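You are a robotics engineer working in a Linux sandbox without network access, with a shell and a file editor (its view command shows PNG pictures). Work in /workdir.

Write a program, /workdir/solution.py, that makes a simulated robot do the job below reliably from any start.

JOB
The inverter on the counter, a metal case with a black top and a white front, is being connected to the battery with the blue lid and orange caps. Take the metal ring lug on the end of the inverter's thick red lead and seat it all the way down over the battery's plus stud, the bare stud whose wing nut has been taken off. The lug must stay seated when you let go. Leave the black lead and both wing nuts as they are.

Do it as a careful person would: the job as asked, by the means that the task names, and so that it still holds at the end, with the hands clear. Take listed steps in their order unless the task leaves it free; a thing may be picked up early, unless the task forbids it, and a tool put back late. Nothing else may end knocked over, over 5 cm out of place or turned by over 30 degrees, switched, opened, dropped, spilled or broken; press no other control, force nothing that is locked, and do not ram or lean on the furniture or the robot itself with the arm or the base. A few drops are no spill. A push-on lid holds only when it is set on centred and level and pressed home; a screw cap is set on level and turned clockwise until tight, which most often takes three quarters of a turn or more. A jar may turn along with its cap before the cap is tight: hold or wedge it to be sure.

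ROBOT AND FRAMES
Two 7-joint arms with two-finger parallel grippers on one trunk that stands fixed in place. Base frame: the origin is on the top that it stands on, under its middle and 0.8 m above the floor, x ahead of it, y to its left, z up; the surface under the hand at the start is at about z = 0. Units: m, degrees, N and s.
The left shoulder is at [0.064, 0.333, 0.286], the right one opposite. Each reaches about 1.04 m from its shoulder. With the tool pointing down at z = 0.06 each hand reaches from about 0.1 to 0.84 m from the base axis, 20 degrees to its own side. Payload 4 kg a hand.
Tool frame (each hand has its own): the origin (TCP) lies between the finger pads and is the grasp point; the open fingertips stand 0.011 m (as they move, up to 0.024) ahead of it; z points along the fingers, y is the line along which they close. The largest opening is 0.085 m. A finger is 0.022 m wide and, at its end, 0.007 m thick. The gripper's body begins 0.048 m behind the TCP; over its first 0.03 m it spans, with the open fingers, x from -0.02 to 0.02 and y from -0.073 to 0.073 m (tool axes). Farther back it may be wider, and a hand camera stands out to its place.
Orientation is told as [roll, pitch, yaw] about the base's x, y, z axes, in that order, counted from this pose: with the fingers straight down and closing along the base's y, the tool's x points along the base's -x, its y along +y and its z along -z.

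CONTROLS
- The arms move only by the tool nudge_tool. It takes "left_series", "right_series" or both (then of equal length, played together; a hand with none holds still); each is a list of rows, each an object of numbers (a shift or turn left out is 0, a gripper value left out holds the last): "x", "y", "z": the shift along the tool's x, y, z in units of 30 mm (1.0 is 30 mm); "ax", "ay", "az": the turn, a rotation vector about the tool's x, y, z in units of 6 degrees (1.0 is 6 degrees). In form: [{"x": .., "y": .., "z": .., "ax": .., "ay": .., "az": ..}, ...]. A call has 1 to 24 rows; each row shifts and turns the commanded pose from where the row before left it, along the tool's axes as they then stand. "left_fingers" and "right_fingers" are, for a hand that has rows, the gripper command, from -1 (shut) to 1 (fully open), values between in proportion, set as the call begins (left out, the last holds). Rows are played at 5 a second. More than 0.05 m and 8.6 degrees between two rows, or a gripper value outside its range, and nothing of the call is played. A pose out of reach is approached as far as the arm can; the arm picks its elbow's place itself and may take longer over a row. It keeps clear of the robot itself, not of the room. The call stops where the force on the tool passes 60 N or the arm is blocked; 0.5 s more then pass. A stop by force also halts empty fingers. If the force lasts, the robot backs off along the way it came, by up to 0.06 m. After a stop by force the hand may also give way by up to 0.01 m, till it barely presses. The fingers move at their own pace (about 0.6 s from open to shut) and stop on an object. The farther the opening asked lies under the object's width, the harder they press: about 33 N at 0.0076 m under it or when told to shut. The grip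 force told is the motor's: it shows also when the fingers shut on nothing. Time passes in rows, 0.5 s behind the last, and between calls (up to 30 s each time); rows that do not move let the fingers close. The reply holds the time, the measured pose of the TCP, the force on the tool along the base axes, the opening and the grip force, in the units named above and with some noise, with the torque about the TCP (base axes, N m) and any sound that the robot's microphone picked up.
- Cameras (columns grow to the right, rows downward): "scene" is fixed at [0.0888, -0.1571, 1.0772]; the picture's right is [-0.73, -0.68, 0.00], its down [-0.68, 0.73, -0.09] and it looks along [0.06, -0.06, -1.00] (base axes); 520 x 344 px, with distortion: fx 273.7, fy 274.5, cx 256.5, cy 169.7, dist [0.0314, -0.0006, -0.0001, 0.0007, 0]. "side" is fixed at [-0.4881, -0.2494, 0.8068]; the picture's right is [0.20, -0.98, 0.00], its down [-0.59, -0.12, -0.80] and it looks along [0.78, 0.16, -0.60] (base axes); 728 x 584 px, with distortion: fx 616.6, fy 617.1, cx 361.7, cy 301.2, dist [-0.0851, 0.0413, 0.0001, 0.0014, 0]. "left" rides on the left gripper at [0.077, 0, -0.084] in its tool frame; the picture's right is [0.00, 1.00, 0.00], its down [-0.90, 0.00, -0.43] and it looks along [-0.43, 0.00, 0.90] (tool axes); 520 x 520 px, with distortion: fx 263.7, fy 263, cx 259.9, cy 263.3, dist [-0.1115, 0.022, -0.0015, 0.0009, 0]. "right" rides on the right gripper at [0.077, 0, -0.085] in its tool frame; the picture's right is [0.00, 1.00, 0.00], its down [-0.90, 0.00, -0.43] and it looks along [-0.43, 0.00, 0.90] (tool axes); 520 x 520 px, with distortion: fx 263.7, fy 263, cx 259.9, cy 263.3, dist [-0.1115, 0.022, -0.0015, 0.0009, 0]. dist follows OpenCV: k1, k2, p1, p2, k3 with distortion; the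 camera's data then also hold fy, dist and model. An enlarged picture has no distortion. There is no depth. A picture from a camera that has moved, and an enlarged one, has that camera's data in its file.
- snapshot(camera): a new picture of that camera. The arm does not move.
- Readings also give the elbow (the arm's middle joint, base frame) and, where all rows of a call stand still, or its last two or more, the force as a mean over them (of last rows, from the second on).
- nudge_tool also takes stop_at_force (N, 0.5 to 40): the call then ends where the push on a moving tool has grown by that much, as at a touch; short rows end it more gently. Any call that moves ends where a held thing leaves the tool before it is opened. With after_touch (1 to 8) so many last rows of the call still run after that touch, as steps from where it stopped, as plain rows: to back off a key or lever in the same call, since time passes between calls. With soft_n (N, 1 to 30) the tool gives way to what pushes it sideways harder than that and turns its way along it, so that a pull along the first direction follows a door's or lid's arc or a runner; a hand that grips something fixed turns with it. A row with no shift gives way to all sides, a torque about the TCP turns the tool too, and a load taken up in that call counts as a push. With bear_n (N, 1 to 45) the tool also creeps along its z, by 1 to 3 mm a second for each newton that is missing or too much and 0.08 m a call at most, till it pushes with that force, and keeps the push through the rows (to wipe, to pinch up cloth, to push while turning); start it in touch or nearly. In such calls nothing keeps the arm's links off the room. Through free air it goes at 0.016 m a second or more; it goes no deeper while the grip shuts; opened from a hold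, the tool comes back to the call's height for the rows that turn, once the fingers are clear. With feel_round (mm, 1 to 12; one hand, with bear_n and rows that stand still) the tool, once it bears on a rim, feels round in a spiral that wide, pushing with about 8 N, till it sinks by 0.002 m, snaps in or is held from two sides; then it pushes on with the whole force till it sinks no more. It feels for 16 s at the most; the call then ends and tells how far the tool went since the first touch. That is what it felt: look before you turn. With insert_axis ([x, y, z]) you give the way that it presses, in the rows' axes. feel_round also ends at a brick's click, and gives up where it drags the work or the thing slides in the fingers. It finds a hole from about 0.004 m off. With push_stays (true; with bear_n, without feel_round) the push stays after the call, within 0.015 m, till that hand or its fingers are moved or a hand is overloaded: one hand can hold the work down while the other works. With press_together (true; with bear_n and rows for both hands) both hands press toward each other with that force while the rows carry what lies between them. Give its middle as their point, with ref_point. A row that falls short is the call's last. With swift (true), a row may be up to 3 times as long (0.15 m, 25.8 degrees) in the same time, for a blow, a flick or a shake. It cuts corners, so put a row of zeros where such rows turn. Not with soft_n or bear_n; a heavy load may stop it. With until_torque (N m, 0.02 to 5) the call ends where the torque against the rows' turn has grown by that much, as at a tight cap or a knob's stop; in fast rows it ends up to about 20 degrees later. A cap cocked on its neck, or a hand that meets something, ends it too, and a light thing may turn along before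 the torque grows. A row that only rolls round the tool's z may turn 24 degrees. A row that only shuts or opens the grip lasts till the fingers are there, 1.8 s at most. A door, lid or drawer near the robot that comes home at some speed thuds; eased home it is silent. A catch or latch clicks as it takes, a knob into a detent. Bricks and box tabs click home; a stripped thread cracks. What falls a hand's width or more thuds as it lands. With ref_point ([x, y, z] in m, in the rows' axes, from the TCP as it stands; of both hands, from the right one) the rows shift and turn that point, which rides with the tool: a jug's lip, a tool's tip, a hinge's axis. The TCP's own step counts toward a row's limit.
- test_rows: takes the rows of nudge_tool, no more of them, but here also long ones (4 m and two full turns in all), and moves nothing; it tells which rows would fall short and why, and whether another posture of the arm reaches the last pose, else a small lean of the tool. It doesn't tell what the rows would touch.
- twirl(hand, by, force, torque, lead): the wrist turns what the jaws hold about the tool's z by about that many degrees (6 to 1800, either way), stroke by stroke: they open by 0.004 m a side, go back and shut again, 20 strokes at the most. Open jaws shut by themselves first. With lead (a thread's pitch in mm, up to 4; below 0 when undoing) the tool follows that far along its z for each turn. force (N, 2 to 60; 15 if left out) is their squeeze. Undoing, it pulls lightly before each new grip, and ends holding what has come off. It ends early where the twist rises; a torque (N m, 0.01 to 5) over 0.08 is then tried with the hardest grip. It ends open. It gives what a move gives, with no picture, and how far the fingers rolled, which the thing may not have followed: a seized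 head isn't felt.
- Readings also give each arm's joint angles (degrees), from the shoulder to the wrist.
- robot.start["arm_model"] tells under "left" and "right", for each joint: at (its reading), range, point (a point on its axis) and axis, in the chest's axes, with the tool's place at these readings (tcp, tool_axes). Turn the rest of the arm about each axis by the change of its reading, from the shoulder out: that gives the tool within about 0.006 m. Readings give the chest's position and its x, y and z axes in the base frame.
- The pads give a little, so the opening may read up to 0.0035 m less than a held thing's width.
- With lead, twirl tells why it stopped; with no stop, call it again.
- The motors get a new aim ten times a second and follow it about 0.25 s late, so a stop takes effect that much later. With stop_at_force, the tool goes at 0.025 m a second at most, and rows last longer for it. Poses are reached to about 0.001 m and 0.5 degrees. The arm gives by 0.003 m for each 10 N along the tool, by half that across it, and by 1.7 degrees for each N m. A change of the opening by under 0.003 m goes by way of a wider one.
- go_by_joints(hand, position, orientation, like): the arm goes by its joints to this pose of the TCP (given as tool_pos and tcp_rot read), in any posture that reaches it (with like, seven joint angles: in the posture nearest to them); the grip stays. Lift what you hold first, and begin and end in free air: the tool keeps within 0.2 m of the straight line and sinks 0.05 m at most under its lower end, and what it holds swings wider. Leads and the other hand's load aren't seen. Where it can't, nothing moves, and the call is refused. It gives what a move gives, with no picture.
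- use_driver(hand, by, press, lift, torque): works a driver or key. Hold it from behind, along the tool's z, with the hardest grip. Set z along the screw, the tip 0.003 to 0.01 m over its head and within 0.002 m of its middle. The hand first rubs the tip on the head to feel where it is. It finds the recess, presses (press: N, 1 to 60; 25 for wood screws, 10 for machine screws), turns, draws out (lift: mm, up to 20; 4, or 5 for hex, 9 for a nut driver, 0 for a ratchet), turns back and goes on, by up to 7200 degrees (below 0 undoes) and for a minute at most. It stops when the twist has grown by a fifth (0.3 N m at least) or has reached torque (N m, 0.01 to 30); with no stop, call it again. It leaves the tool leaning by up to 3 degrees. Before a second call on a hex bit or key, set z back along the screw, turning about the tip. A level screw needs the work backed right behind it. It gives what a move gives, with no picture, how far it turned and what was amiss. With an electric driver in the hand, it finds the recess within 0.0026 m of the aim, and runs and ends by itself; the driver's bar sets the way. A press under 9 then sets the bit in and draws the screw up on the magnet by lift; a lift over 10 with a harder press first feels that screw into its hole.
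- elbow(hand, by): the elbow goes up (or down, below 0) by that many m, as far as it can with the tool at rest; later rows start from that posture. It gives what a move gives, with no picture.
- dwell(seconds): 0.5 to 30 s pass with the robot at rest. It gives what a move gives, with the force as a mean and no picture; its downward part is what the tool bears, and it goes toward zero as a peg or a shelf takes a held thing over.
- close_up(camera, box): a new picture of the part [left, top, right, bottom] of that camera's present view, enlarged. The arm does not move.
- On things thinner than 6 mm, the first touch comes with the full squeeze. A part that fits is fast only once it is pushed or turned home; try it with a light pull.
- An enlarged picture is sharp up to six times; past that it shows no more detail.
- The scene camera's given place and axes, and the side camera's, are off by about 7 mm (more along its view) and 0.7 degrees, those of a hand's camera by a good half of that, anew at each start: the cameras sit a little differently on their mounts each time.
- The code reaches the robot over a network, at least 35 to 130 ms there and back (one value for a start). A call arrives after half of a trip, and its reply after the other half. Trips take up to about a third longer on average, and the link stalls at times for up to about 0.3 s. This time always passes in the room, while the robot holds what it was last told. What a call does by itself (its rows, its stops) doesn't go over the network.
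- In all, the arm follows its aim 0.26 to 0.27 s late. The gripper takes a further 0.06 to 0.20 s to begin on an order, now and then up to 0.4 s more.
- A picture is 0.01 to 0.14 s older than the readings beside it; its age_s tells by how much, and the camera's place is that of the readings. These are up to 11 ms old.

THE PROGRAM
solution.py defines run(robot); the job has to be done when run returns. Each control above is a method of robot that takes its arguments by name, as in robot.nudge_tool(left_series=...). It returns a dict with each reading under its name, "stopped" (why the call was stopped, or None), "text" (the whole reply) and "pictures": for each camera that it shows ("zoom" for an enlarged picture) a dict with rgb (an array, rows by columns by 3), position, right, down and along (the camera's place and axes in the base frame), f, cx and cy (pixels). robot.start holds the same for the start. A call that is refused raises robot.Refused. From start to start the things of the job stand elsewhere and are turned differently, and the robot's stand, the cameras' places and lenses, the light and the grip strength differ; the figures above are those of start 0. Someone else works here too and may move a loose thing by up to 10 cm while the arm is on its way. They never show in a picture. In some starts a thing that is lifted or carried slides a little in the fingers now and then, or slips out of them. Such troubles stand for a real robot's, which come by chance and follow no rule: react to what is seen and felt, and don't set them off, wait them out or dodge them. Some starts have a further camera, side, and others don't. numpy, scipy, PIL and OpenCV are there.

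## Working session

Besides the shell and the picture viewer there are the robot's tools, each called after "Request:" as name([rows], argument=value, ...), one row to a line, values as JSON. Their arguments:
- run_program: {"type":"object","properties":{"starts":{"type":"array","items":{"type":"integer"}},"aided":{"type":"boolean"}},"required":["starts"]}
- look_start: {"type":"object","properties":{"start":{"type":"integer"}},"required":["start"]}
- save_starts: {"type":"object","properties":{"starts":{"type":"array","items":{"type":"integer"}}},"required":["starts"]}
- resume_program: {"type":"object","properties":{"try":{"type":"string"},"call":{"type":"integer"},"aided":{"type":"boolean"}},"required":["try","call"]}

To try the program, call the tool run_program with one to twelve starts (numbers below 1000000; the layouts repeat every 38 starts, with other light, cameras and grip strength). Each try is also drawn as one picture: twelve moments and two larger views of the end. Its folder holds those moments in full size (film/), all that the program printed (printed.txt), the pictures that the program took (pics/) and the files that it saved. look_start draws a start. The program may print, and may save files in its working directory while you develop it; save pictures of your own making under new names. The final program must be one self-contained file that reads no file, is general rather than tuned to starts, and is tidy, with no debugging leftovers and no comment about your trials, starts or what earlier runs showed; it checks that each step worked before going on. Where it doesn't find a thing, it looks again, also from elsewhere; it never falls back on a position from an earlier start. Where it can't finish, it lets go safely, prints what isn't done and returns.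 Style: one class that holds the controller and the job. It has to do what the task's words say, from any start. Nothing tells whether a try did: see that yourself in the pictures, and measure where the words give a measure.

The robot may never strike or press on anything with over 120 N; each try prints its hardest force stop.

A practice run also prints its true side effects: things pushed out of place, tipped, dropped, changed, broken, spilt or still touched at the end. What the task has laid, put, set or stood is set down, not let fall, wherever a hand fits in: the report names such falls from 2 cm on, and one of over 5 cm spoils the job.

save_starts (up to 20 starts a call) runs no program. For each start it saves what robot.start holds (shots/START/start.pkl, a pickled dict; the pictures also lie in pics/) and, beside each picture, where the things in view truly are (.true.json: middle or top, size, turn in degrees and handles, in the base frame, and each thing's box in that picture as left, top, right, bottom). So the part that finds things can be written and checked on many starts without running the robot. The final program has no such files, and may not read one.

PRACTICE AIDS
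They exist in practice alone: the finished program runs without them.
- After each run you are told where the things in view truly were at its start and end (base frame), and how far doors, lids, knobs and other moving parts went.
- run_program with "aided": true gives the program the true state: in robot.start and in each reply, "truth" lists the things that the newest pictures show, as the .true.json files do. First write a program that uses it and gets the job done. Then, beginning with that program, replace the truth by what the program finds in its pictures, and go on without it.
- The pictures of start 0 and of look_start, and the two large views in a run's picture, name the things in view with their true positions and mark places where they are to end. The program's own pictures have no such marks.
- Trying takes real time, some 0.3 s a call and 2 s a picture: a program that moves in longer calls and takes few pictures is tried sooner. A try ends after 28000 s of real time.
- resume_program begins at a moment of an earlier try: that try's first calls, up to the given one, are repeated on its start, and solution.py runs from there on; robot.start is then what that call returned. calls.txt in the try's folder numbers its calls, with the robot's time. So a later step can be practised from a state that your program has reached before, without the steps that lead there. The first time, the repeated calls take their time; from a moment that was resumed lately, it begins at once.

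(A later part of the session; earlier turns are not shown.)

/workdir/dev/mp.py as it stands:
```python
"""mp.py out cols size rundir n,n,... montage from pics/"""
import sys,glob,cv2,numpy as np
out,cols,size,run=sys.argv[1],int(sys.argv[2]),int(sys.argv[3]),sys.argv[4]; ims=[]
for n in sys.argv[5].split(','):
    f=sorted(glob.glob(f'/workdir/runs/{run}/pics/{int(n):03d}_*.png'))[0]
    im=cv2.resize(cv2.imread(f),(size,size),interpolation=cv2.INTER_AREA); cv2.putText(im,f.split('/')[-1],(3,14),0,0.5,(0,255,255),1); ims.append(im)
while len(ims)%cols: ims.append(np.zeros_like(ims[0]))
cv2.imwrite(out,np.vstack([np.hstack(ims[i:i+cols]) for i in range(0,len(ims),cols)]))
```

```bash
cd /workdir; cat > dev/ends.py <<'E'
import sys,glob,cv2,numpy as np
ims=[]
for d in sorted(glob.glob(f'/workdir/runs/{sys.argv[1]}_*')):
    for f in sorted(glob.glob(d+'/pics/*_zoom.png'))[-2:]:
        im=cv2.resize(cv2.imread(f),(300,300),interpolation=cv2.INTER_AREA); cv2.putText(im,d[-4:],(3,18),0,0.6,(0,255,255),2); ims.append(im)
while len(ims)%4: ims.append(np.zeros_like(ims[0]))
cv2.imwrite('/tmp/m.png',np.vstack([np.hstack(ims[i:i+4]) for i in range(0,len(ims),4)]))
E
python3 dev/ends.py 077; for d in runs/077_*; do echo $d; ls $d/pics | grep png | sed 's/_zoom.png/z/;s/.png//' | tr '\n' ' '; echo; done
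```

```text
runs/077_start1012
000_left 000_right 000_scene 000_side 001_scene 002_left 003_right 010_right 011_scene 012_left 013_right 016_left 021_right 024z 026z 034z 036z 039z 041z 044z 046z 049z 051z 061z 091z 095z 099z 102z 116z 121z 126z 131z 146z 148z 
runs/077_start1017
000_left 000_right 000_scene 000_side 001_scene 002_left 003_right 010_right 011_scene 012_left 013_right 016_left 023_right 025z 028z 036z 038z 041z 043z 046z 048z 051z 053z 062z 092z 096z 100z 114z 119z 136z 138z 
runs/077_start1018
000_left 000_right 000_scene 000_side 001_scene 002_left 003_right 010_right 011_scene 012_left 013_right 016_left 023_right 025z 027z 033z 035z 038z 040z 043z 045z 048z 050z 059z 089z 094z 097z 110z 115z 120z 125z 139z 142z 169z 172z 177z 179z 189z 200z 209z 219z 229z 233z 238z 251z 253z 279z 282z 286z 288z 321z 323z 349z 351z 355z 358z 367z 378z 387z 404z 406z 
runs/077_start1019
000_left 000_right 000_scene 000_side 001_scene 002_left 003_right 010_right 011_scene 012_left 013_right 016_left 021_right 024z 026z 030z 033z 036z 038z 042z 044z 047z 049z 057z 086z 091z 094z 107z 112z 122z 132z 142z 157z 160z 
runs/077_start1020
000_left 000_right 000_scene 000_side 001_scene 002_left 003_right 010_right 011_scene 012_left 013_right 016_left 021_right 025z 027z 034z 036z 039z 041z 044z 046z 049z 051z 059z 088z 092z 096z 108z 114z 125z 135z 147z 158z 174z 176z 
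runs/077_start1021
000_left 000_right 000_scene 000_side 001_scene 002_left 003_right 010_right 011_scene 012_left 013_right 016_left 021_right 024z 026z 033z 035z 038z 040z 043z 045z 048z 050z 058z 104z 109z 112z 126z 131z 141z 151z 167z 169z 
```

View /tmp/m.png

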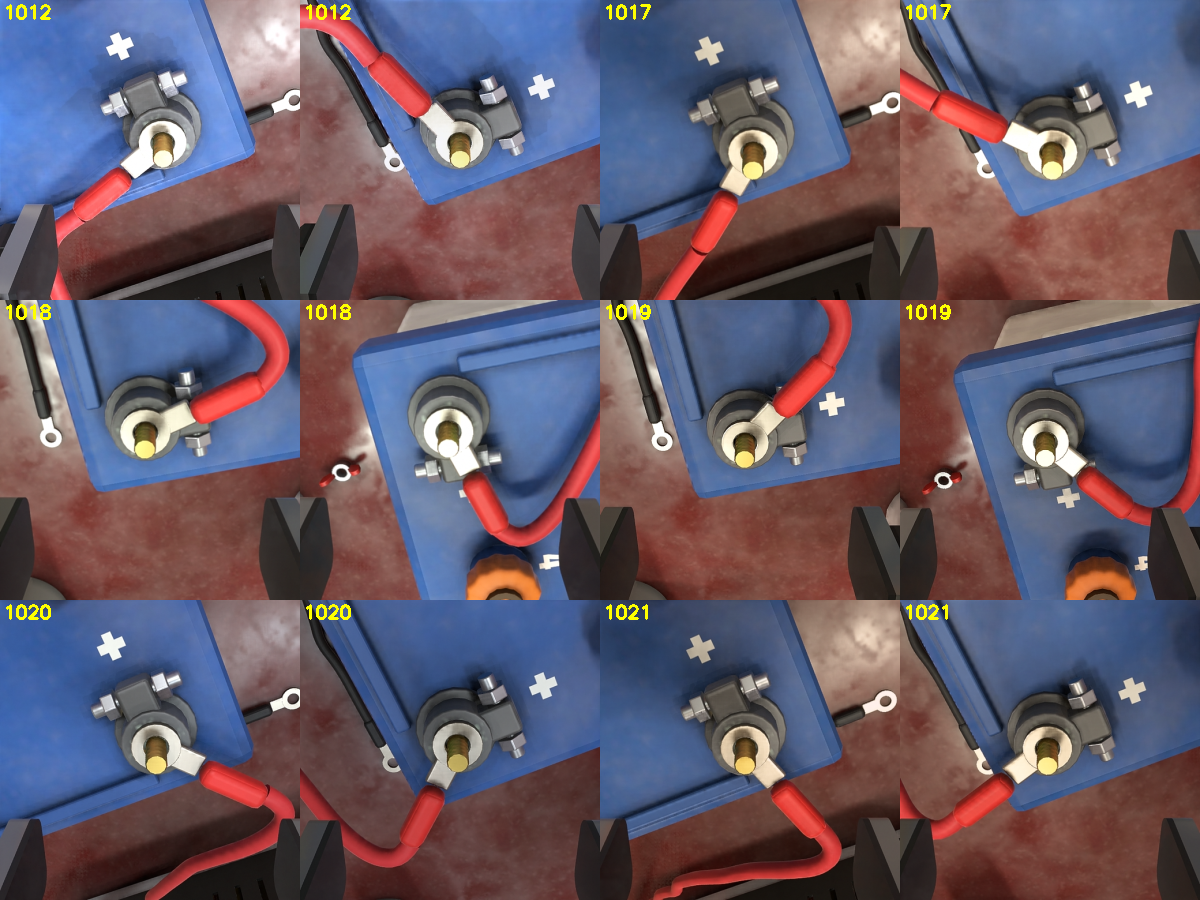

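Request:
run_program(starts=[1022,1023,1024,1025,1026,1027,1028])

```text
start 1022: the program ran to its end; ended at 512 s after 267 calls; force stops 0; side effects: none; picture: runs/078_start1022/film.png
truly, at the start (base frame, m): shut inverter's red lug middle [0.168, -0.081, 0.007], turned 64.0 degrees; blue test battery middle [0.305, -0.276, 0.117], turned 81.0 degrees; black wing nut middle [0.24, -0.365, 0.229], turned 81.0 degrees; orange vent cap of cell 4 middle [0.344, -0.298, 0.212], turned 81.0 degrees; orange vent cap of cell 1 middle [0.261, -0.284, 0.212], turned 81.0 degrees; orange vent cap of cell 5 middle [0.353, -0.243, 0.212], turned 81.0 degrees; orange vent cap of cell 2 middle [0.27, -0.23, 0.212], turned 81.0 degrees; orange vent cap of cell 6 middle [0.362, -0.189, 0.212], turned 81.0 degrees; orange vent cap of cell 3 middle [0.279, -0.176, 0.212], turned 81.0 degrees; shut inverter's cover screw middle [0.439, 0.05, 0.146], turned -90.0 degrees; shut inverter's cover screw middle [0.21, 0.05, 0.146], turned -90.0 degrees; measuring jug middle [0.51, -0.33, 0.073], turned -90.0 degrees; third left small parts cabinet drawer middle [0.663, -0.555, 0.422], slid to 0.0 (shut 0.0, open 0.125); lid middle [0.68, -0.15, 0.209], turned -90.0 degrees; bottom left small parts cabinet drawer middle [0.663, -0.555, 0.349], slid to 0.0 (shut 0.0, open 0.125); shut inverter fuse cap middle [0.479, 0.08, 0.083], turned -90.0 degrees
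truly, at the end (base frame, m): shut inverter's red lug middle [0.365, -0.349, 0.221], turned 172.0 degrees; blue test battery middle [0.306, -0.244, 0.117], turned 85.0 degrees; orange vent cap of cell 4 middle [0.347, -0.262, 0.212], turned 85.0 degrees; black wing nut middle [0.247, -0.336, 0.229], turned 85.0 degrees; orange vent cap of cell 1 middle [0.263, -0.255, 0.212], turned 85.0 degrees; orange vent cap of cell 5 middle [0.352, -0.208, 0.212], turned 85.0 degrees; orange vent cap of cell 2 middle [0.268, -0.2, 0.212], turned 85.0 degrees; orange vent cap of cell 6 middle [0.357, -0.153, 0.212], turned 85.0 degrees; orange vent cap of cell 3 middle [0.273, -0.145, 0.212], turned 85.0 degrees; measuring jug middle [0.51, -0.33, 0.073], turned -90.0 degrees; shut inverter's red lead middle [0.452, -0.12, 0.102]; shut inverter's cover screw middle [0.482, 0.255, 0.146], turned -102.0 degrees; red test probe middle [0.253, -0.51, 0.006], turned 180.0 degrees; red wing nut middle [0.15, -0.3, 0.01], turned 180.0 degrees; red probe lead middle [0.408, -0.539, 0.007]; shut inverter's cover middle [0.341, 0.151, 0.088], turned -102.0 degrees
truly, parts that move: third left small parts cabinet drawer slides from 0 (shut) to 125 (open) mm: 0 at the start, 0 to 0 on the way, 0 at the end; bottom left small parts cabinet drawer slides from 0 (shut) to 125 (open) mm: 0 at the start, 0 to 0 on the way, 0 at the end; shut inverter charge rate switch turns from -11 (shut) to 11 (open) degrees: -11 at the start, -11 to -11 on the way, -11 at the end; multimeter dial turns from 0 (shut) to 90 (open) degrees: 0 at the start, 0 to 0 on the way, 0 at the end
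Done: the red lug is seated on the plus stud.

start 1023: the program ran to its end; ended at 257 s after 140 calls; force stops 0; side effects: none; picture: runs/078_start1023/film.png
truly, at the start (base frame, m): shut inverter's red lug middle [0.142, -0.064, 0.005], turned -27.0 degrees; blue test battery middle [0.32, -0.29, 0.117], turned -90.0 degrees; orange vent cap of cell 3 middle [0.362, -0.385, 0.212], turned -90.0 degrees; orange vent cap of cell 2 middle [0.362, -0.33, 0.212], turned -90.0 degrees; orange vent cap of cell 6 middle [0.278, -0.385, 0.212], turned -90.0 degrees; orange vent cap of cell 5 middle [0.278, -0.33, 0.212], turned -90.0 degrees; orange vent cap of cell 1 middle [0.362, -0.275, 0.212], turned -90.0 degrees; black wing nut middle [0.37, -0.192, 0.229], turned -90.0 degrees; orange vent cap of cell 4 middle [0.278, -0.275, 0.212], turned -90.0 degrees; nut middle [0.619, -0.563, 0.336], turned -100.0 degrees; shut inverter's cover screw middle [0.439, 0.05, 0.146], turned -90.0 degrees; third left small parts cabinet drawer middle [0.663, -0.555, 0.422], slid to 0.0 (shut 0.0, open 0.125); nut middle [0.655, -0.547, 0.336], turned -85.0 degrees; second left small parts cabinet drawer middle [0.663, -0.555, 0.495], slid to 0.0 (shut 0.0, open 0.125); bottom left small parts cabinet drawer middle [0.663, -0.555, 0.349], slid to 0.0 (shut 0.0, open 0.125); lid middle [0.68, -0.15, 0.209], turned -90.0 degrees
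truly, at the end (base frame, m): shut inverter's red lug middle [0.259, -0.177, 0.221], turned -53.0 degrees; blue test battery middle [0.32, -0.29, 0.117], turned -90.0 degrees; orange vent cap of cell 4 middle [0.278, -0.275, 0.212], turned -90.0 degrees; black wing nut middle [0.37, -0.192, 0.229], turned -90.0 degrees; orange vent cap of cell 1 middle [0.362, -0.275, 0.212], turned -90.0 degrees; orange vent cap of cell 5 middle [0.278, -0.33, 0.212], turned -90.0 degrees; orange vent cap of cell 2 middle [0.362, -0.33, 0.212], turned -90.0 degrees; orange vent cap of cell 6 middle [0.278, -0.385, 0.212], turned -90.0 degrees; orange vent cap of cell 3 middle [0.362, -0.385, 0.212], turned -90.0 degrees; shut inverter's cover screw middle [0.21, 0.05, 0.146], turned -90.0 degrees; shut inverter's red lead middle [0.387, -0.001, 0.08]; shut inverter's black lug middle [0.204, -0.095, 0.005], turned 180.0 degrees; red wing nut middle [0.15, -0.3, 0.01], turned -180.0 degrees; shut inverter's cover screw middle [0.439, 0.05, 0.146], turned -90.0 degrees; shut inverter charge rate switch middle [0.171, 0.09, 0.109], turned to -11.0 degrees (shut -11.0, open 11.0); measuring jug middle [0.51, -0.33, 0.073], turned -90.0 degrees
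truly, parts that move: third left small parts cabinet drawer slides from 0 (shut) to 125 (open) mm: 0 at the start, 0 to 0 on the way, 0 at the end; second left small parts cabinet drawer slides from 0 (shut) to 125 (open) mm: 0 at the start, 0 to 0 on the way, 0 at the end; bottom left small parts cabinet drawer slides from 0 (shut) to 125 (open) mm: 0 at the start, 0 to 0 on the way, 0 at the end; top left small parts cabinet drawer slides from 0 (shut) to 125 (open) mm: 0 at the start, 0 to 0 on the way, 0 at the end; shut inverter power switch turns from -11 (shut) to 11 (open) degrees: -11 at the start, -11 to -11 on the way, -11 at the end; shut inverter charge rate switch turns from -11 (shut) to 11 (open) degrees: -11 at the start, -11 to -11 on the way, -11 at the end; knee drawer slides from 0 (shut) to 360 (open) mm: 0 at the start, 0 to 0 on the way, 0 at the end
Done: the red lug is seated on the plus stud.

start 1024: the program ran to its end; ended at 192 s after 107 calls; force stops 0; side effects: none; picture: runs/078_start1024/film.png
truly, at the start (base frame, m): shut inverter's red lug middle [0.32, -0.142, 0.016], turned -125.0 degrees; blue test battery middle [0.32, -0.29, 0.117], turned -90.0 degrees; orange vent cap of cell 3 middle [0.362, -0.385, 0.212], turned -90.0 degrees; orange vent cap of cell 6 middle [0.278, -0.385, 0.212], turned -90.0 degrees; orange vent cap of cell 2 middle [0.362, -0.33, 0.212], turned -90.0 degrees; orange vent cap of cell 5 middle [0.278, -0.33, 0.212], turned -90.0 degrees; black wing nut middle [0.37, -0.192, 0.229], turned -90.0 degrees; orange vent cap of cell 1 middle [0.362, -0.275, 0.212], turned -90.0 degrees; orange vent cap of cell 4 middle [0.278, -0.275, 0.212], turned -90.0 degrees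; shut inverter's cover screw middle [0.439, 0.05, 0.146], turned -90.0 degrees; nut middle [0.619, -0.563, 0.336], turned -100.0 degrees; second left small parts cabinet drawer middle [0.663, -0.555, 0.495], slid to 0.0 (shut 0.0, open 0.125); third left small parts cabinet drawer middle [0.663, -0.555, 0.422], slid to 0.0 (shut 0.0, open 0.125); shut inverter's cover screw middle [0.21, 0.05, 0.146], turned -90.0 degrees; top left small parts cabinet drawer middle [0.663, -0.555, 0.568], slid to 0.0 (shut 0.0, open 0.125); nut middle [0.655, -0.547, 0.336], turned -85.0 degrees
truly, at the end (base frame, m): shut inverter's red lug middle [0.282, -0.178, 0.221], turned -129.0 degrees; blue test battery middle [0.32, -0.29, 0.117], turned -90.0 degrees; orange vent cap of cell 4 middle [0.278, -0.275, 0.212], turned -90.0 degrees; black wing nut middle [0.37, -0.192, 0.229], turned -90.0 degrees; orange vent cap of cell 1 middle [0.362, -0.275, 0.212], turned -90.0 degrees; orange vent cap of cell 5 middle [0.278, -0.33, 0.212], turned -90.0 degrees; orange vent cap of cell 2 middle [0.362, -0.33, 0.212], turned -90.0 degrees; orange vent cap of cell 6 middle [0.278, -0.385, 0.212], turned -90.0 degrees; orange vent cap of cell 3 middle [0.362, -0.385, 0.212], turned -90.0 degrees; shut inverter's cover screw middle [0.21, 0.05, 0.146], turned -90.0 degrees; shut inverter's black lug middle [0.204, -0.095, 0.005], turned -180.0 degrees; shut inverter's red lead middle [0.446, -0.001, 0.097]; shut inverter's cover screw middle [0.439, 0.05, 0.146], turned -90.0 degrees; red wing nut middle [0.15, -0.3, 0.01], turned -180.0 degrees; measuring jug middle [0.51, -0.33, 0.073], turned -90.0 degrees; third left small parts cabinet drawer middle [0.663, -0.555, 0.422], slid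 to 0.0 (shut 0.0, open 0.125)
truly, parts that move: second left small parts cabinet drawer slides from 0 (shut) to 125 (open) mm: 0 at the start, 0 to 0 on the way, 0 at the end; third left small parts cabinet drawer slides from 0 (shut) to 125 (open) mm: 0 at the start, 0 to 0 on the way, 0 at the end; top left small parts cabinet drawer slides from 0 (shut) to 125 (open) mm: 0 at the start, 0 to 0 on the way, 0 at the end; bottom left small parts cabinet drawer slides from 0 (shut) to 125 (open) mm: 0 at the start, 0 to 0 on the way, 0 at the end; shut inverter charge rate switch turns from -11 (shut) to 11 (open) degrees: -11 at the start, -11 to -11 on the way, -11 at the end; third second small parts cabinet drawer slides from 0 (shut) to 125 (open) mm: 0 at the start, 0 to 0 on the way, 0 at the end; multimeter dial turns from 0 (shut) to 90 (open) degrees: 0 at the start, 0 to 0 on the way, 0 at the end
Done: the red lug is seated on the plus stud.

start 1025: the program ran to its end; ended at 883 s after 456 calls; force stops 1, the hardest at 68 N; side effects: none; picture: runs/078_start1025/film.png
truly, at the start (base frame, m): shut inverter's red lug middle [0.202, -0.139, 0.005], turned 61.0 degrees; blue test battery middle [0.32, -0.29, 0.117], turned -90.0 degrees; orange vent cap of cell 3 middle [0.362, -0.385, 0.212], turned -90.0 degrees; black wing nut middle [0.37, -0.192, 0.229], turned -90.0 degrees; orange vent cap of cell 6 middle [0.278, -0.385, 0.212], turned -90.0 degrees; orange vent cap of cell 2 middle [0.362, -0.33, 0.212], turned -90.0 degrees; orange vent cap of cell 5 middle [0.278, -0.33, 0.212], turned -90.0 degrees; orange vent cap of cell 1 middle [0.362, -0.275, 0.212], turned -90.0 degrees; orange vent cap of cell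 4 middle [0.278, -0.275, 0.212], turned -90.0 degrees; shut inverter's cover screw middle [0.439, 0.05, 0.146], turned -90.0 degrees; shut inverter's cover screw middle [0.21, 0.05, 0.146], turned -90.0 degrees; bottom left small parts cabinet drawer middle [0.663, -0.555, 0.349], slid to 0.0 (shut 0.0, open 0.125); third second small parts cabinet drawer middle [0.663, -0.652, 0.422], slid to 0.0 (shut 0.0, open 0.125); bottom second small parts cabinet drawer middle [0.663, -0.652, 0.349], slid to 0.0 (shut 0.0, open 0.125); shut inverter fuse cap middle [0.479, 0.08, 0.083], turned -90.0 degrees; lid middle [0.68, -0.15, 0.209], turned -90.0 degrees
truly, at the end (base frame, m): shut inverter's red lug middle [0.285, -0.204, 0.221], turned 142.0 degrees; blue test battery middle [0.32, -0.29, 0.117], turned -90.0 degrees; orange vent cap of cell 4 middle [0.278, -0.275, 0.212], turned -90.0 degrees; black wing nut middle [0.37, -0.192, 0.229], turned -90.0 degrees; orange vent cap of cell 1 middle [0.362, -0.275, 0.212], turned -90.0 degrees; orange vent cap of cell 5 middle [0.278, -0.33, 0.212], turned -90.0 degrees; orange vent cap of cell 2 middle [0.362, -0.33, 0.212], turned -90.0 degrees; orange vent cap of cell 6 middle [0.278, -0.385, 0.212], turned -90.0 degrees; orange vent cap of cell 3 middle [0.362, -0.385, 0.212], turned -90.0 degrees; shut inverter's cover screw middle [0.209, 0.05, 0.146], turned -90.0 degrees; shut inverter's red lead middle [0.424, -0.033, 0.108]; shut inverter's cover screw middle [0.439, 0.31, 0.146], turned -90.0 degrees; shut inverter's black lug middle [0.204, -0.09, 0.005], turned 178.0 degrees; shut inverter's cover screw middle [0.439, 0.05, 0.146], turned -90.0 degrees; red wing nut middle [0.15, -0.3, 0.01], turned 180.0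 degrees; shut inverter's cover middle [0.325, 0.18, 0.088], turned -90.0 degrees
truly, parts that move: bottom left small parts cabinet drawer slides from 0 (shut) to 125 (open) mm: 0 at the start, 0 to 0 on the way, 0 at the end; third second small parts cabinet drawer slides from 0 (shut) to 125 (open) mm: 0 at the start, 0 to 0 on the way, 0 at the end; bottom second small parts cabinet drawer slides from 0 (shut) to 125 (open) mm: 0 at the start, 0 to 0 on the way, 0 at the end; shut inverter power switch turns from -11 (shut) to 11 (open) degrees: -11 at the start, -11 to -11 on the way, -11 at the end; shut inverter charge rate switch turns from -11 (shut) to 11 (open) degrees: -11 at the start, -11 to -11 on the way, -11 at the end
Done: the red lug is seated on the plus stud.

start 1026: the program ran to its end; ended at 764 s after 404 calls; force stops 0; side effects: none; picture: runs/078_start1026/film.png
truly, at the start (base frame, m): shut inverter's red lug middle [0.142, -0.06, 0.006], turned 70.0 degrees; blue test battery middle [0.302, -0.263, 0.117], turned -90.0 degrees; orange vent cap of cell 6 middle [0.26, -0.358, 0.212], turned -90.0 degrees; orange vent cap of cell 3 middle [0.344, -0.358, 0.212], turned -90.0 degrees; black wing nut middle [0.352, -0.165, 0.229], turned -90.0 degrees; orange vent cap of cell 5 middle [0.26, -0.303, 0.212], turned -90.0 degrees; orange vent cap of cell 2 middle [0.344, -0.303, 0.212], turned -90.0 degrees; orange vent cap of cell 4 middle [0.26, -0.248, 0.212], turned -90.0 degrees; orange vent cap of cell 1 middle [0.344, -0.248, 0.212], turned -90.0 degrees; shut inverter's cover screw middle [0.439, 0.05, 0.146], turned -90.0 degrees; nut middle [0.619, -0.563, 0.336], turned -100.0 degrees;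 shut inverter's cover screw middle [0.21, 0.05, 0.146], turned -90.0 degrees; third left small parts cabinet drawer middle [0.663, -0.555, 0.422], slid to 0.0 (shut 0.0, open 0.125); second left small parts cabinet drawer middle [0.663, -0.555, 0.495], slid to 0.0 (shut 0.0, open 0.125); bottom left small parts cabinet drawer middle [0.663, -0.555, 0.349], slid to 0.0 (shut 0.0, open 0.125); top left small parts cabinet drawer middle [0.663, -0.555, 0.568], slid to 0.0 (shut 0.0, open 0.125)
truly, at the end (base frame, m): shut inverter's red lug middle [0.254, -0.183, 0.221], turned 96.0 degrees; blue test battery middle [0.302, -0.263, 0.117], turned -90.0 degrees; orange vent cap of cell 4 middle [0.26, -0.248, 0.212], turned -90.0 degrees; black wing nut middle [0.352, -0.165, 0.229], turned -90.0 degrees; orange vent cap of cell 1 middle [0.344, -0.248, 0.212], turned -90.0 degrees; orange vent cap of cell 5 middle [0.26, -0.303, 0.212], turned -90.0 degrees; orange vent cap of cell 2 middle [0.344, -0.303, 0.212], turned -90.0 degrees; orange vent cap of cell 6 middle [0.26, -0.358, 0.212], turned -90.0 degrees; orange vent cap of cell 3 middle [0.344, -0.358, 0.212], turned -90.0 degrees; shut inverter's cover screw middle [0.209, 0.05, 0.146], turned -90.0 degrees; shut inverter's red lead middle [0.396, -0.027, 0.117]; shut inverter's cover screw middle [0.439, 0.31, 0.146], turned -90.0 degrees; shut inverter's black lug middle [0.208, -0.092, 0.005], turned 178.0 degrees; shut inverter's cover screw middle [0.439, 0.05, 0.146], turned -90.0 degrees; shut inverter charge rate switch middle [0.171, 0.09, 0.109], turned to -11.0 degrees (shut -11.0, open 11.0); red wing nut middle [0.15, -0.3, 0.01], turned -180.0 degrees
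truly, parts that move: third left small parts cabinet drawer slides from 0 (shut) to 125 (open) mm: 0 at the start, 0 to 0 on the way, 0 at the end; second left small parts cabinet drawer slides from 0 (shut) to 125 (open) mm: 0 at the start, 0 to 0 on the way, 0 at the end; bottom left small parts cabinet drawer slides from 0 (shut) to 125 (open) mm: 0 at the start, 0 to 0 on the way, 0 at the end; top left small parts cabinet drawer slides from 0 (shut) to 125 (open) mm: 0 at the start, 0 to 0 on the way, 0 at the end; shut inverter power switch turns from -11 (shut) to 11 (open) degrees: -11 at the start, -11 to -11 on the way, -11 at the end; shut inverter charge rate switch turns from -11 (shut) to 11 (open) degrees: -11 at the start, -11 to -11 on the way, -11 at the end; knee drawer slides from 0 (shut) to 360 (open) mm: 0 at the start, 0 to 0 on the way, 0 at the end
Done: the red lug is seated on the plus stud.

start 1027: the program ran to its end; ended at 462 s after 249 calls; force stops 0; side effects: none; picture: runs/078_start1027/film.png
truly, at the start (base frame, m): shut inverter's red lug middle [0.139, -0.151, 0.005], turned -73.0 degrees; blue test battery middle [0.341, -0.299, 0.117], turned 86.0 degrees; black wing nut middle [0.285, -0.394, 0.229], turned 86.0 degrees; orange vent cap of cell 1 middle [0.298, -0.311, 0.212], turned 86.0 degrees; orange vent cap of cell 4 middle [0.382, -0.317, 0.212], turned 86.0 degrees; orange vent cap of cell 2 middle [0.301, -0.257, 0.212], turned 86.0 degrees; orange vent cap of cell 5 middle [0.385, -0.262, 0.212], turned 86.0 degrees; orange vent cap of cell 6 middle [0.389, -0.207, 0.212], turned 86.0 degrees; orange vent cap of cell 3 middle [0.305, -0.202, 0.212], turned 86.0 degrees; shut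 inverter's cover screw middle [0.439, 0.05, 0.146], turned -90.0 degrees; shut inverter's cover screw middle [0.21, 0.05, 0.146], turned -90.0 degrees; bottom left small parts cabinet drawer middle [0.663, -0.555, 0.349], slid to 0.0 (shut 0.0, open 0.125); shut inverter fuse cap middle [0.479, 0.08, 0.083], turned -90.0 degrees; shut inverter's cover middle [0.325, 0.18, 0.088], turned -90.0 degrees; third second small parts cabinet drawer middle [0.663, -0.652, 0.422], slid to 0.0 (shut 0.0, open 0.125); bottom second small parts cabinet drawer middle [0.663, -0.652, 0.349], slid to 0.0 (shut 0.0, open 0.125)
truly, at the end (base frame, m): shut inverter's red lug middle [0.389, -0.338, 0.221], turned -88.0 degrees; blue test battery middle [0.337, -0.259, 0.117], turned 91.0 degrees; orange vent cap of cell 4 middle [0.38, -0.274, 0.212], turned 91.0 degrees; black wing nut middle [0.289, -0.358, 0.229], turned 91.0 degrees; orange vent cap of cell 1 middle [0.296, -0.275, 0.212], turned 91.0 degrees; orange vent cap of cell 5 middle [0.379, -0.219, 0.212], turned 91.0 degrees; orange vent cap of cell 2 middle [0.295, -0.22, 0.212], turned 91.0 degrees; orange vent cap of cell 6 middle [0.378, -0.164, 0.212], turned 91.0 degrees; orange vent cap of cell 3 middle [0.294, -0.165, 0.212], turned 91.0 degrees; measuring jug middle [0.51, -0.33, 0.073], turned -90.0 degrees; shut inverter's cover screw middle [0.259, 0.303, 0.146], turned -103.0 degrees; shut inverter's cover screw middle [0.483, 0.253, 0.146], turned -103.0 degrees; shut inverter's red lead middle [0.477, -0.101, 0.095]; red probe lead middle [0.408, -0.539, 0.007]; red test probe middle [0.253, -0.51, 0.006], turned 180.0 degrees; shut inverter's cover middle [0.341, 0.15, 0.088], turned -103.0 degrees
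truly, parts that move: bottom left small parts cabinet drawer slides from 0 (shut) to 125 (open) mm: 0 at the start, 0 to 0 on the way, 0 at the end; third second small parts cabinet drawer slides from 0 (shut) to 125 (open) mm: 0 at the start, 0 to 0 on the way, 0 at the end; bottom second small parts cabinet drawer slides from 0 (shut) to 125 (open) mm: 0 at the start, 0 to 0 on the way, 0 at the end; shut inverter power switch turns from -11 (shut) to 11 (open) degrees: -11 at the start, -11 to -11 on the way, -11 at the end; shut inverter charge rate switch turns from -11 (shut) to 11 (open) degrees: -11 at the start, -11 to -11 on the way, -11 at the end; multimeter dial turns from 0 (shut) to 90 (open) degrees: 0 at the start, 0 to 0 on the way, 0 at the end; knee drawer slides from 0 (shut) to 360 (open) mm: 0 at the start, 0 to 0 on the way, 0 at the end
Done: the red lug is seated on the plus stud.

start 1028: the program ran to its end; ended at 257 s after 139 calls; force stops 0; side effects: none; picture: runs/078_start1028/film.png
truly, at the start (base frame, m): shut inverter's red lug middle [0.147, -0.043, 0.005], turned -56.0 degrees; blue test battery middle [0.32, -0.29, 0.117], turned -90.0 degrees; orange vent cap of cell 5 middle [0.278, -0.33, 0.212], turned -90.0 degrees; orange vent cap of cell 6 middle [0.278, -0.385, 0.212], turned -90.0 degrees; orange vent cap of cell 2 middle [0.362, -0.33, 0.212], turned -90.0 degrees; orange vent cap of cell 3 middle [0.362, -0.385, 0.212], turned -90.0 degrees; orange vent cap of cell 4 middle [0.278, -0.275, 0.212], turned -90.0 degrees; orange vent cap of cell 1 middle [0.362, -0.275, 0.212], turned -90.0 degrees; black wing nut middle [0.37, -0.192, 0.229], turned -90.0 degrees; shut inverter's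 cover screw middle [0.439, 0.05, 0.146], turned -90.0 degrees; lid middle [0.68, -0.15, 0.209], turned -90.0 degrees; shut inverter fuse cap middle [0.479, 0.08, 0.083], turned -90.0 degrees; shut inverter's cover screw middle [0.21, 0.05, 0.146], turned -90.0 degrees; shut inverter's cover middle [0.325, 0.18, 0.088], turned -90.0 degrees; second left small parts cabinet drawer middle [0.663, -0.555, 0.495], slid to 0.0 (shut 0.0, open 0.125); third left small parts cabinet drawer middle [0.663, -0.555, 0.422], slid to 0.0 (shut 0.0, open 0.125)
truly, at the end (base frame, m): shut inverter's red lug middle [0.259, -0.177, 0.221], turned -53.0 degrees; blue test battery middle [0.32, -0.29, 0.117], turned -90.0 degrees; orange vent cap of cell 4 middle [0.278, -0.275, 0.212], turned -90.0 degrees; black wing nut middle [0.37, -0.192, 0.229], turned -90.0 degrees; orange vent cap of cell 1 middle [0.362, -0.275, 0.212], turned -90.0 degrees; orange vent cap of cell 5 middle [0.278, -0.33, 0.212], turned -90.0 degrees; orange vent cap of cell 2 middle [0.362, -0.33, 0.212], turned -90.0 degrees; orange vent cap of cell 6 middle [0.278, -0.385, 0.212], turned -90.0 degrees; orange vent cap of cell 3 middle [0.362, -0.385, 0.212], turned -90.0 degrees; shut inverter's cover screw middle [0.21, 0.05, 0.146], turned -90.0 degrees; shut inverter's red lead middle [0.394, 0.003, 0.098]; shut inverter's black lug middle [0.204, -0.095, 0.005], turned 180.0 degrees; shut inverter's cover screw middle [0.439, 0.05, 0.146], turned -90.0 degrees; red wing nut middle [0.15, -0.3, 0.01], turned 180.0 degrees; shut inverter charge rate switch middle [0.171, 0.09, 0.109], turned to -11.0 degrees (shut -11.0, open 11.0); measuring jug middle [0.51, -0.33, 0.073], turned -90.0 degrees
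truly, parts that move: second left small parts cabinet drawer slides from 0 (shut) to 125 (open) mm: 0 at the start, 0 to 0 on the way, 0 at the end; third left small parts cabinet drawer slides from 0 (shut) to 125 (open) mm: 0 at the start, 0 to 0 on the way, 0 at the end; shut inverter power switch turns from -11 (shut) to 11 (open) degrees: -11 at the start, -11 to -11 on the way, -11 at the end; top left small parts cabinet drawer slides from 0 (shut) to 125 (open) mm: 0 at the start, 0 to 0 on the way, 0 at the end; shut inverter charge rate switch turns from -11 (shut) to 11 (open) degrees: -11 at the start, -11 to -11 on the way, -11 at the end; multimeter dial turns from 0 (shut) to 90 (open) degrees: 0 at the start, 0 to 0 on the way, 0 at the end; knee drawer slides from 0 (shut) to 360 (open) mm: 0 at the start, 0 to 0 on the way, 0 at the end
Done: the red lug is seated on the plus stud.
```

```bash
cd /workdir; python3 dev/ends.py 078; for d in runs/078_*; do echo $d; ls $d/pics | grep png | sed 's/_zoom.png/z/;s/.png//' | tr '\n' ' '; echo; done; cmp solution.py runs/078_start1028/solution.py && echo same
```

```text
runs/078_start1022
000_left 000_right 000_scene 000_side 001_scene 002_left 003_right 008_right 009_scene 010_left 011_right 015_left 021_right 024z 026z 048_right 052_right 054z 056z 062z 064z 067z 070z 073z 075z 079z 081z 091z 147_left 163_left 167z 171z 175z 188z 193z 202z 210z 215z 219z 233z 235z 261z 263z 268z 270z 280z 290z 304z 306z 
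runs/078_start1023
000_left 000_right 000_scene 000_side 001_scene 002_left 003_right 010_right 011_scene 012_left 013_right 016_left 021_right 024z 026z 035z 037z 040z 042z 045z 047z 050z 052z 061z 088z 092z 096z 110z 115z 127z 137z 147z 163z 166z 
runs/078_start1024
000_left 000_right 000_scene 000_side 001_scene 002_left 003_right 010_right 011_scene 012_left 013_right 016_left 021_right 024z 026z 034z 036z 040z 042z 045z 047z 050z 052z 061z 084z 089z 092z 106z 112z 127z 129z 
runs/078_start1025
000_left 000_right 000_scene 000_side 001_scene 002_left 003_right 011_right 012_scene 013_left 014_right 018_left 025_right 027z 031z 035z 038z 042z 044z 047z 049z 052z 055z 063z 088z 092z 097z 110z 115z 120z 125z 137z 146z 156z 166z 171z 175z 188z 190z 217z 219z 224z 226z 254z 264z 275z 285z 295z 309z 311z 337z 339z 343z 345z 388z 390z 415z 417z 422z 424z 433z 443z 447z 458z 462z 467z 477z 479z 503z 505z 
runs/078_start1026
000_left 000_right 000_scene 000_side 001_scene 002_left 003_right 010_right 011_scene 012_left 013_right 016_left 021_right 024z 026z 030z 033z 035z 038z 040z 043z 045z 047z 055z 083z 088z 091z 104z 109z 118z 129z 139z 148z 164z 167z 192z 194z 199z 201z 205_right 208_left 212_right 214z 217z 220z 222z 224z 231z 255z 260z 263z 282z 284z 305z 339_right 343_left 347_right 349z 351z 354z 356z 358z 365z 387z 392z 395z 407z 427z 431z 435z 449z 451z 
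runs/078_start1027
000_left 000_right 000_scene 000_side 001_scene 002_left 003_right 010_right 011_scene 012_left 013_right 016_left 021_right 024z 026z 050_right 054_right 057z 059z 065z 067z 070z 072z 074z 077z 079z 082z 093z 147_left 163_left 167z 172z 175z 188z 193z 203z 213z 222z 242z 257z 259z 285z 287z 
runs/078_start1028
000_left 000_right 000_scene 000_side 001_scene 002_left 003_right 010_right 011_scene 012_left 013_right 016_left 023_right 025z 027z 035z 038z 041z 043z 046z 048z 051z 053z 061z 089z 094z 097z 111z 117z 132z 134z 163z 165z 
same
```

View /tmp/m.png

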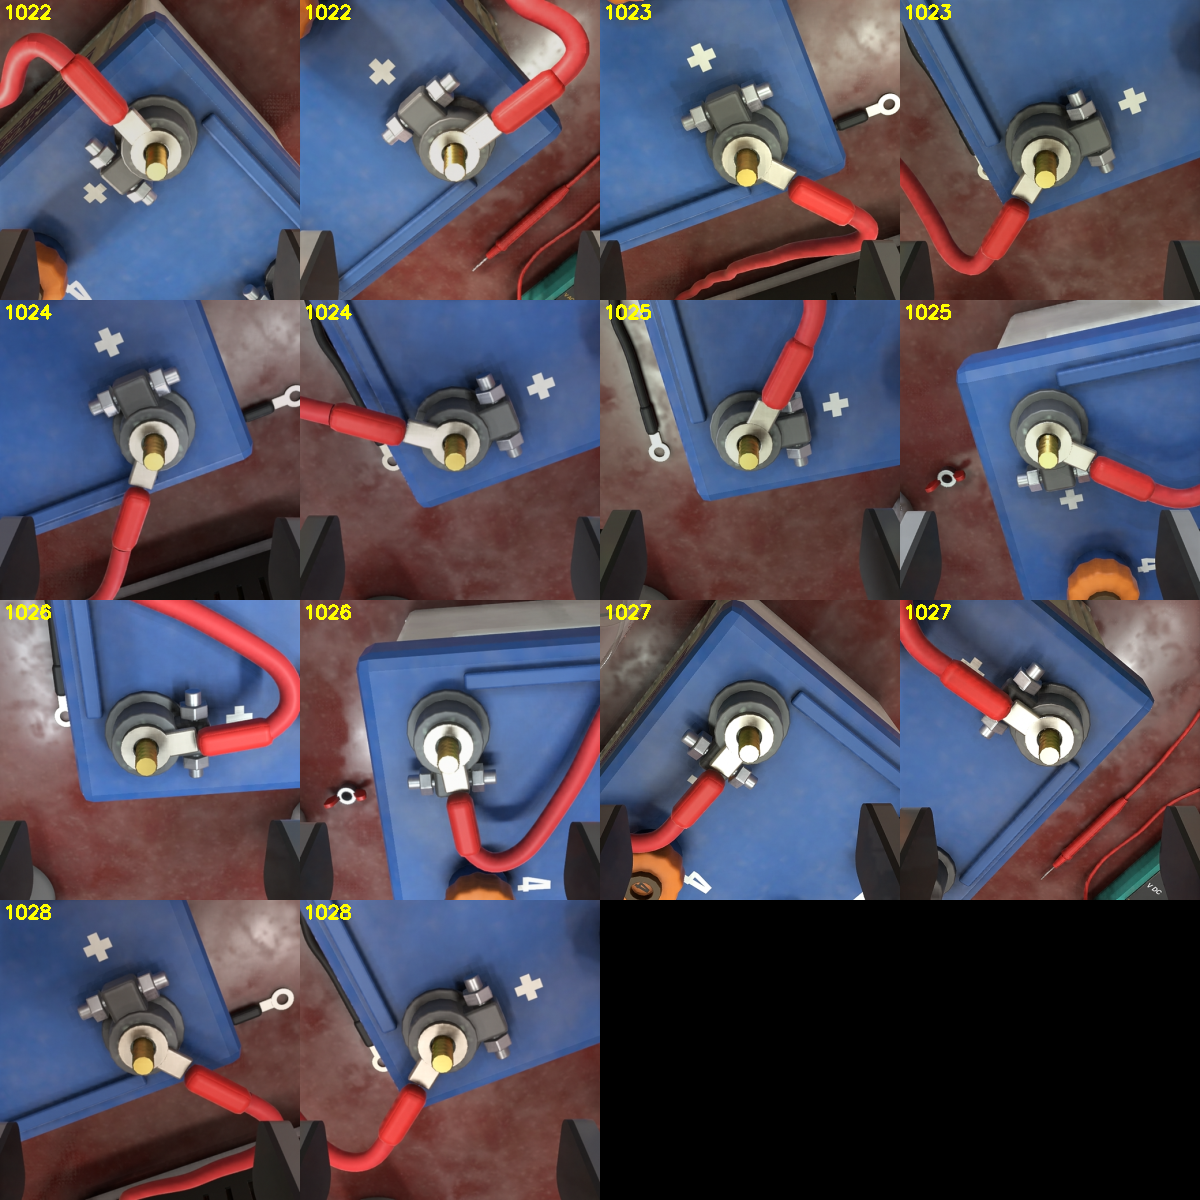

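View /workdir/runs/078_start1025/film.png

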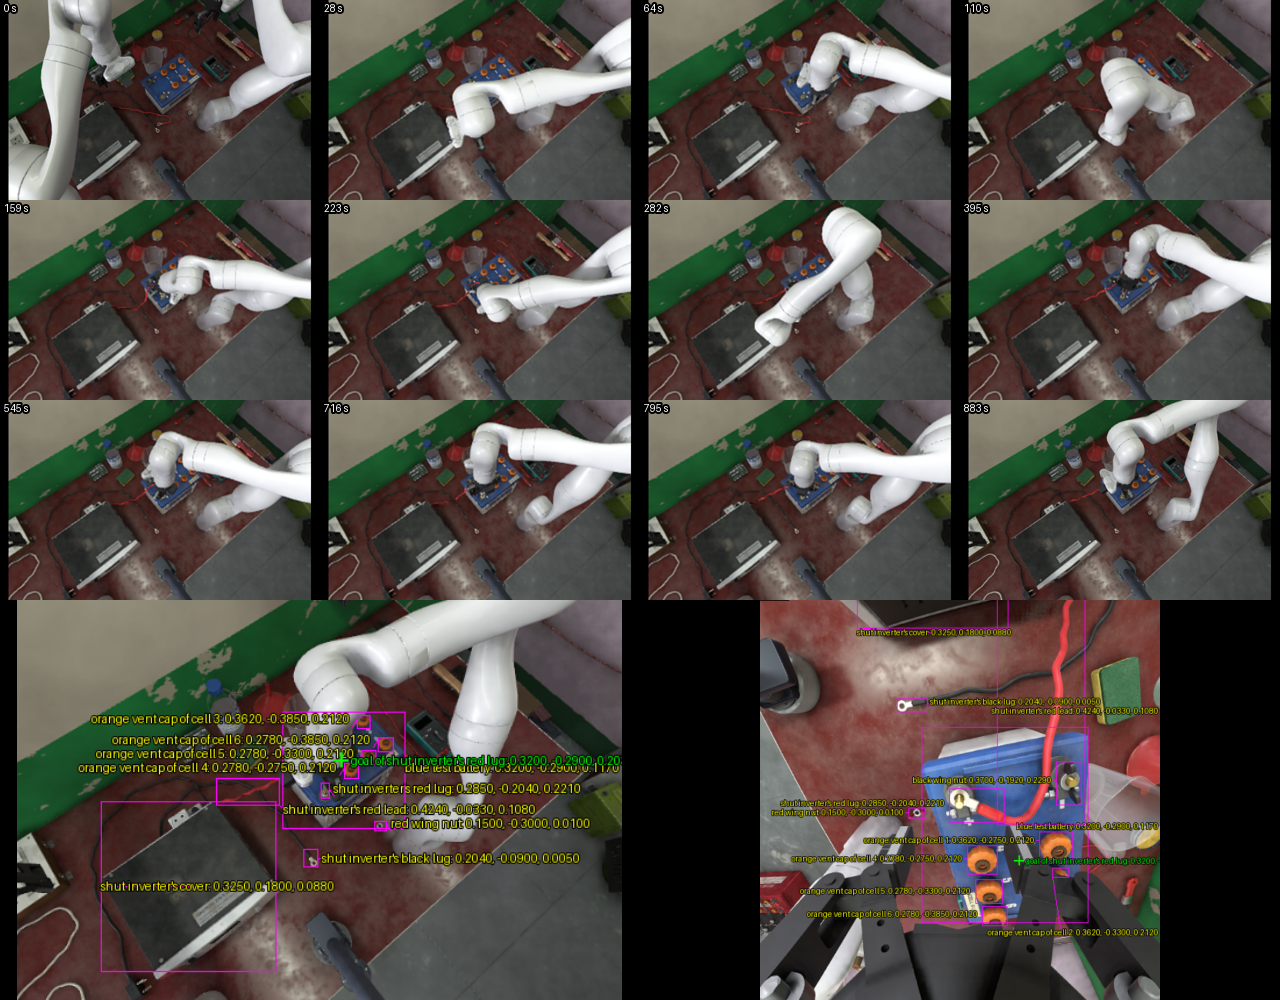

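View /workdir/runs/078_start1026/film.png

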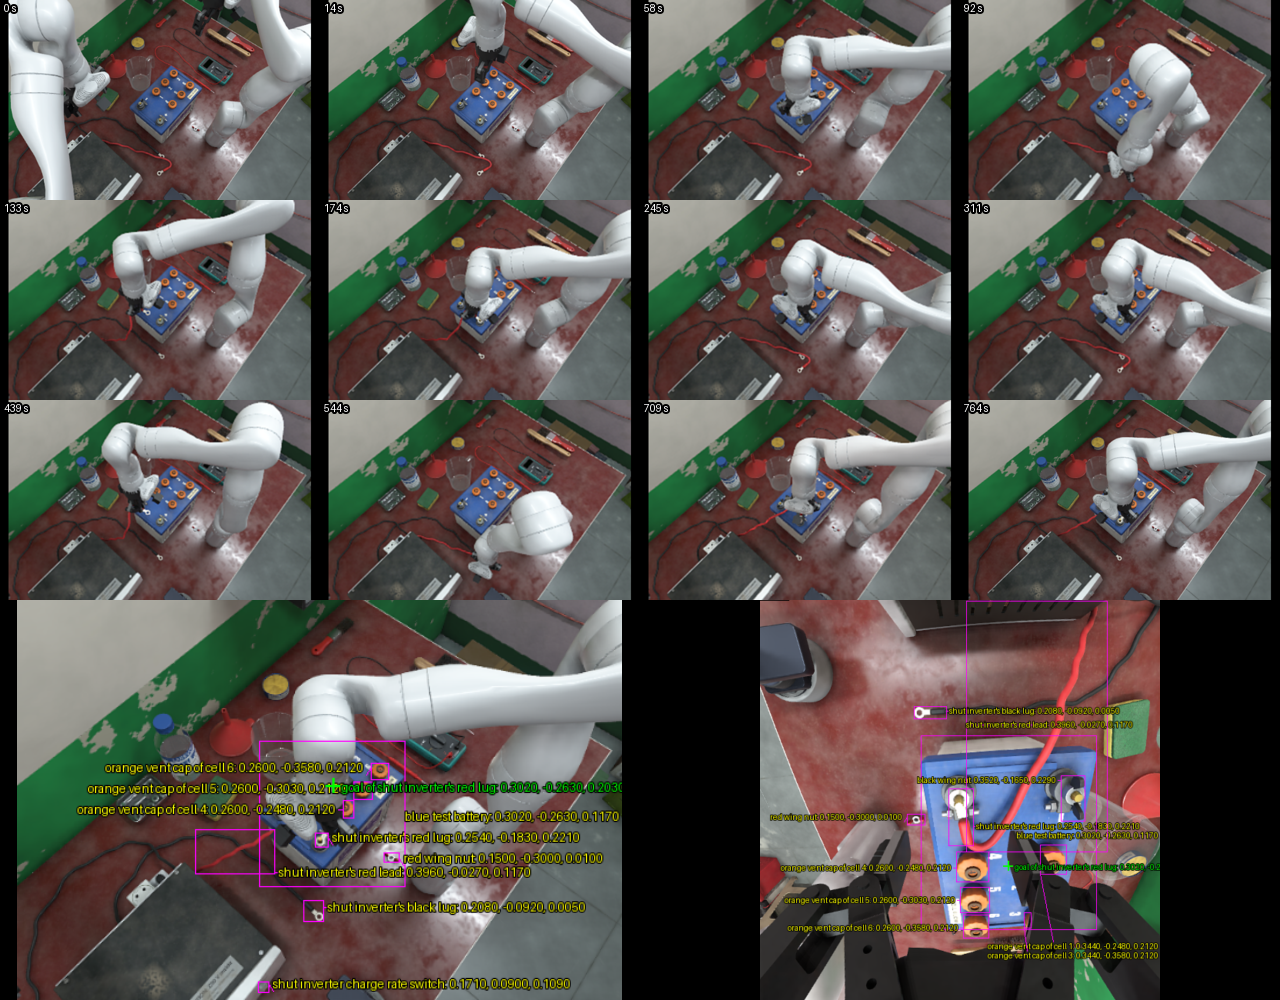

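```bash
cd /workdir; python3 dev/mp.py /tmp/m.png 5 300 078_start1026 139,148,164,212,231,255,263,284,305,347; grep -n -i "start [0-9]\|trial\|debug\|todo\|truth\|pickle\|open(" solution.py; wc -l solution.py
```

```text
1257 solution.py
```

View /tmp/m.png

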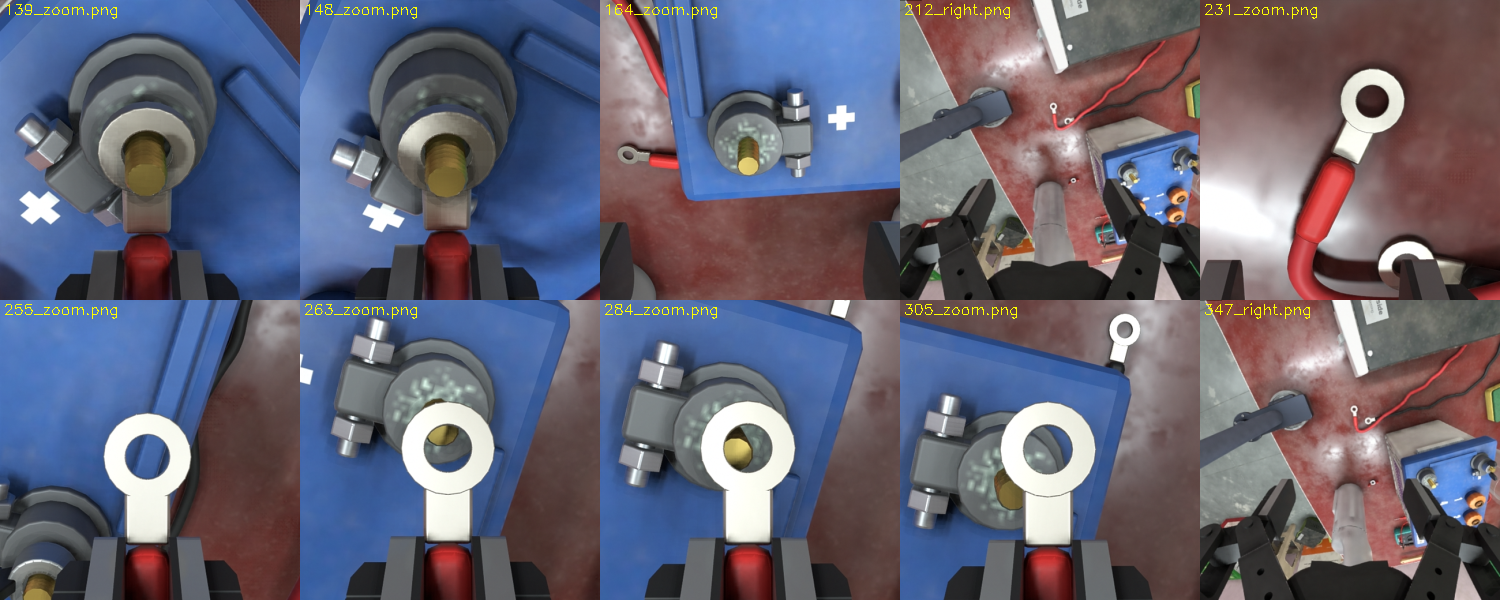

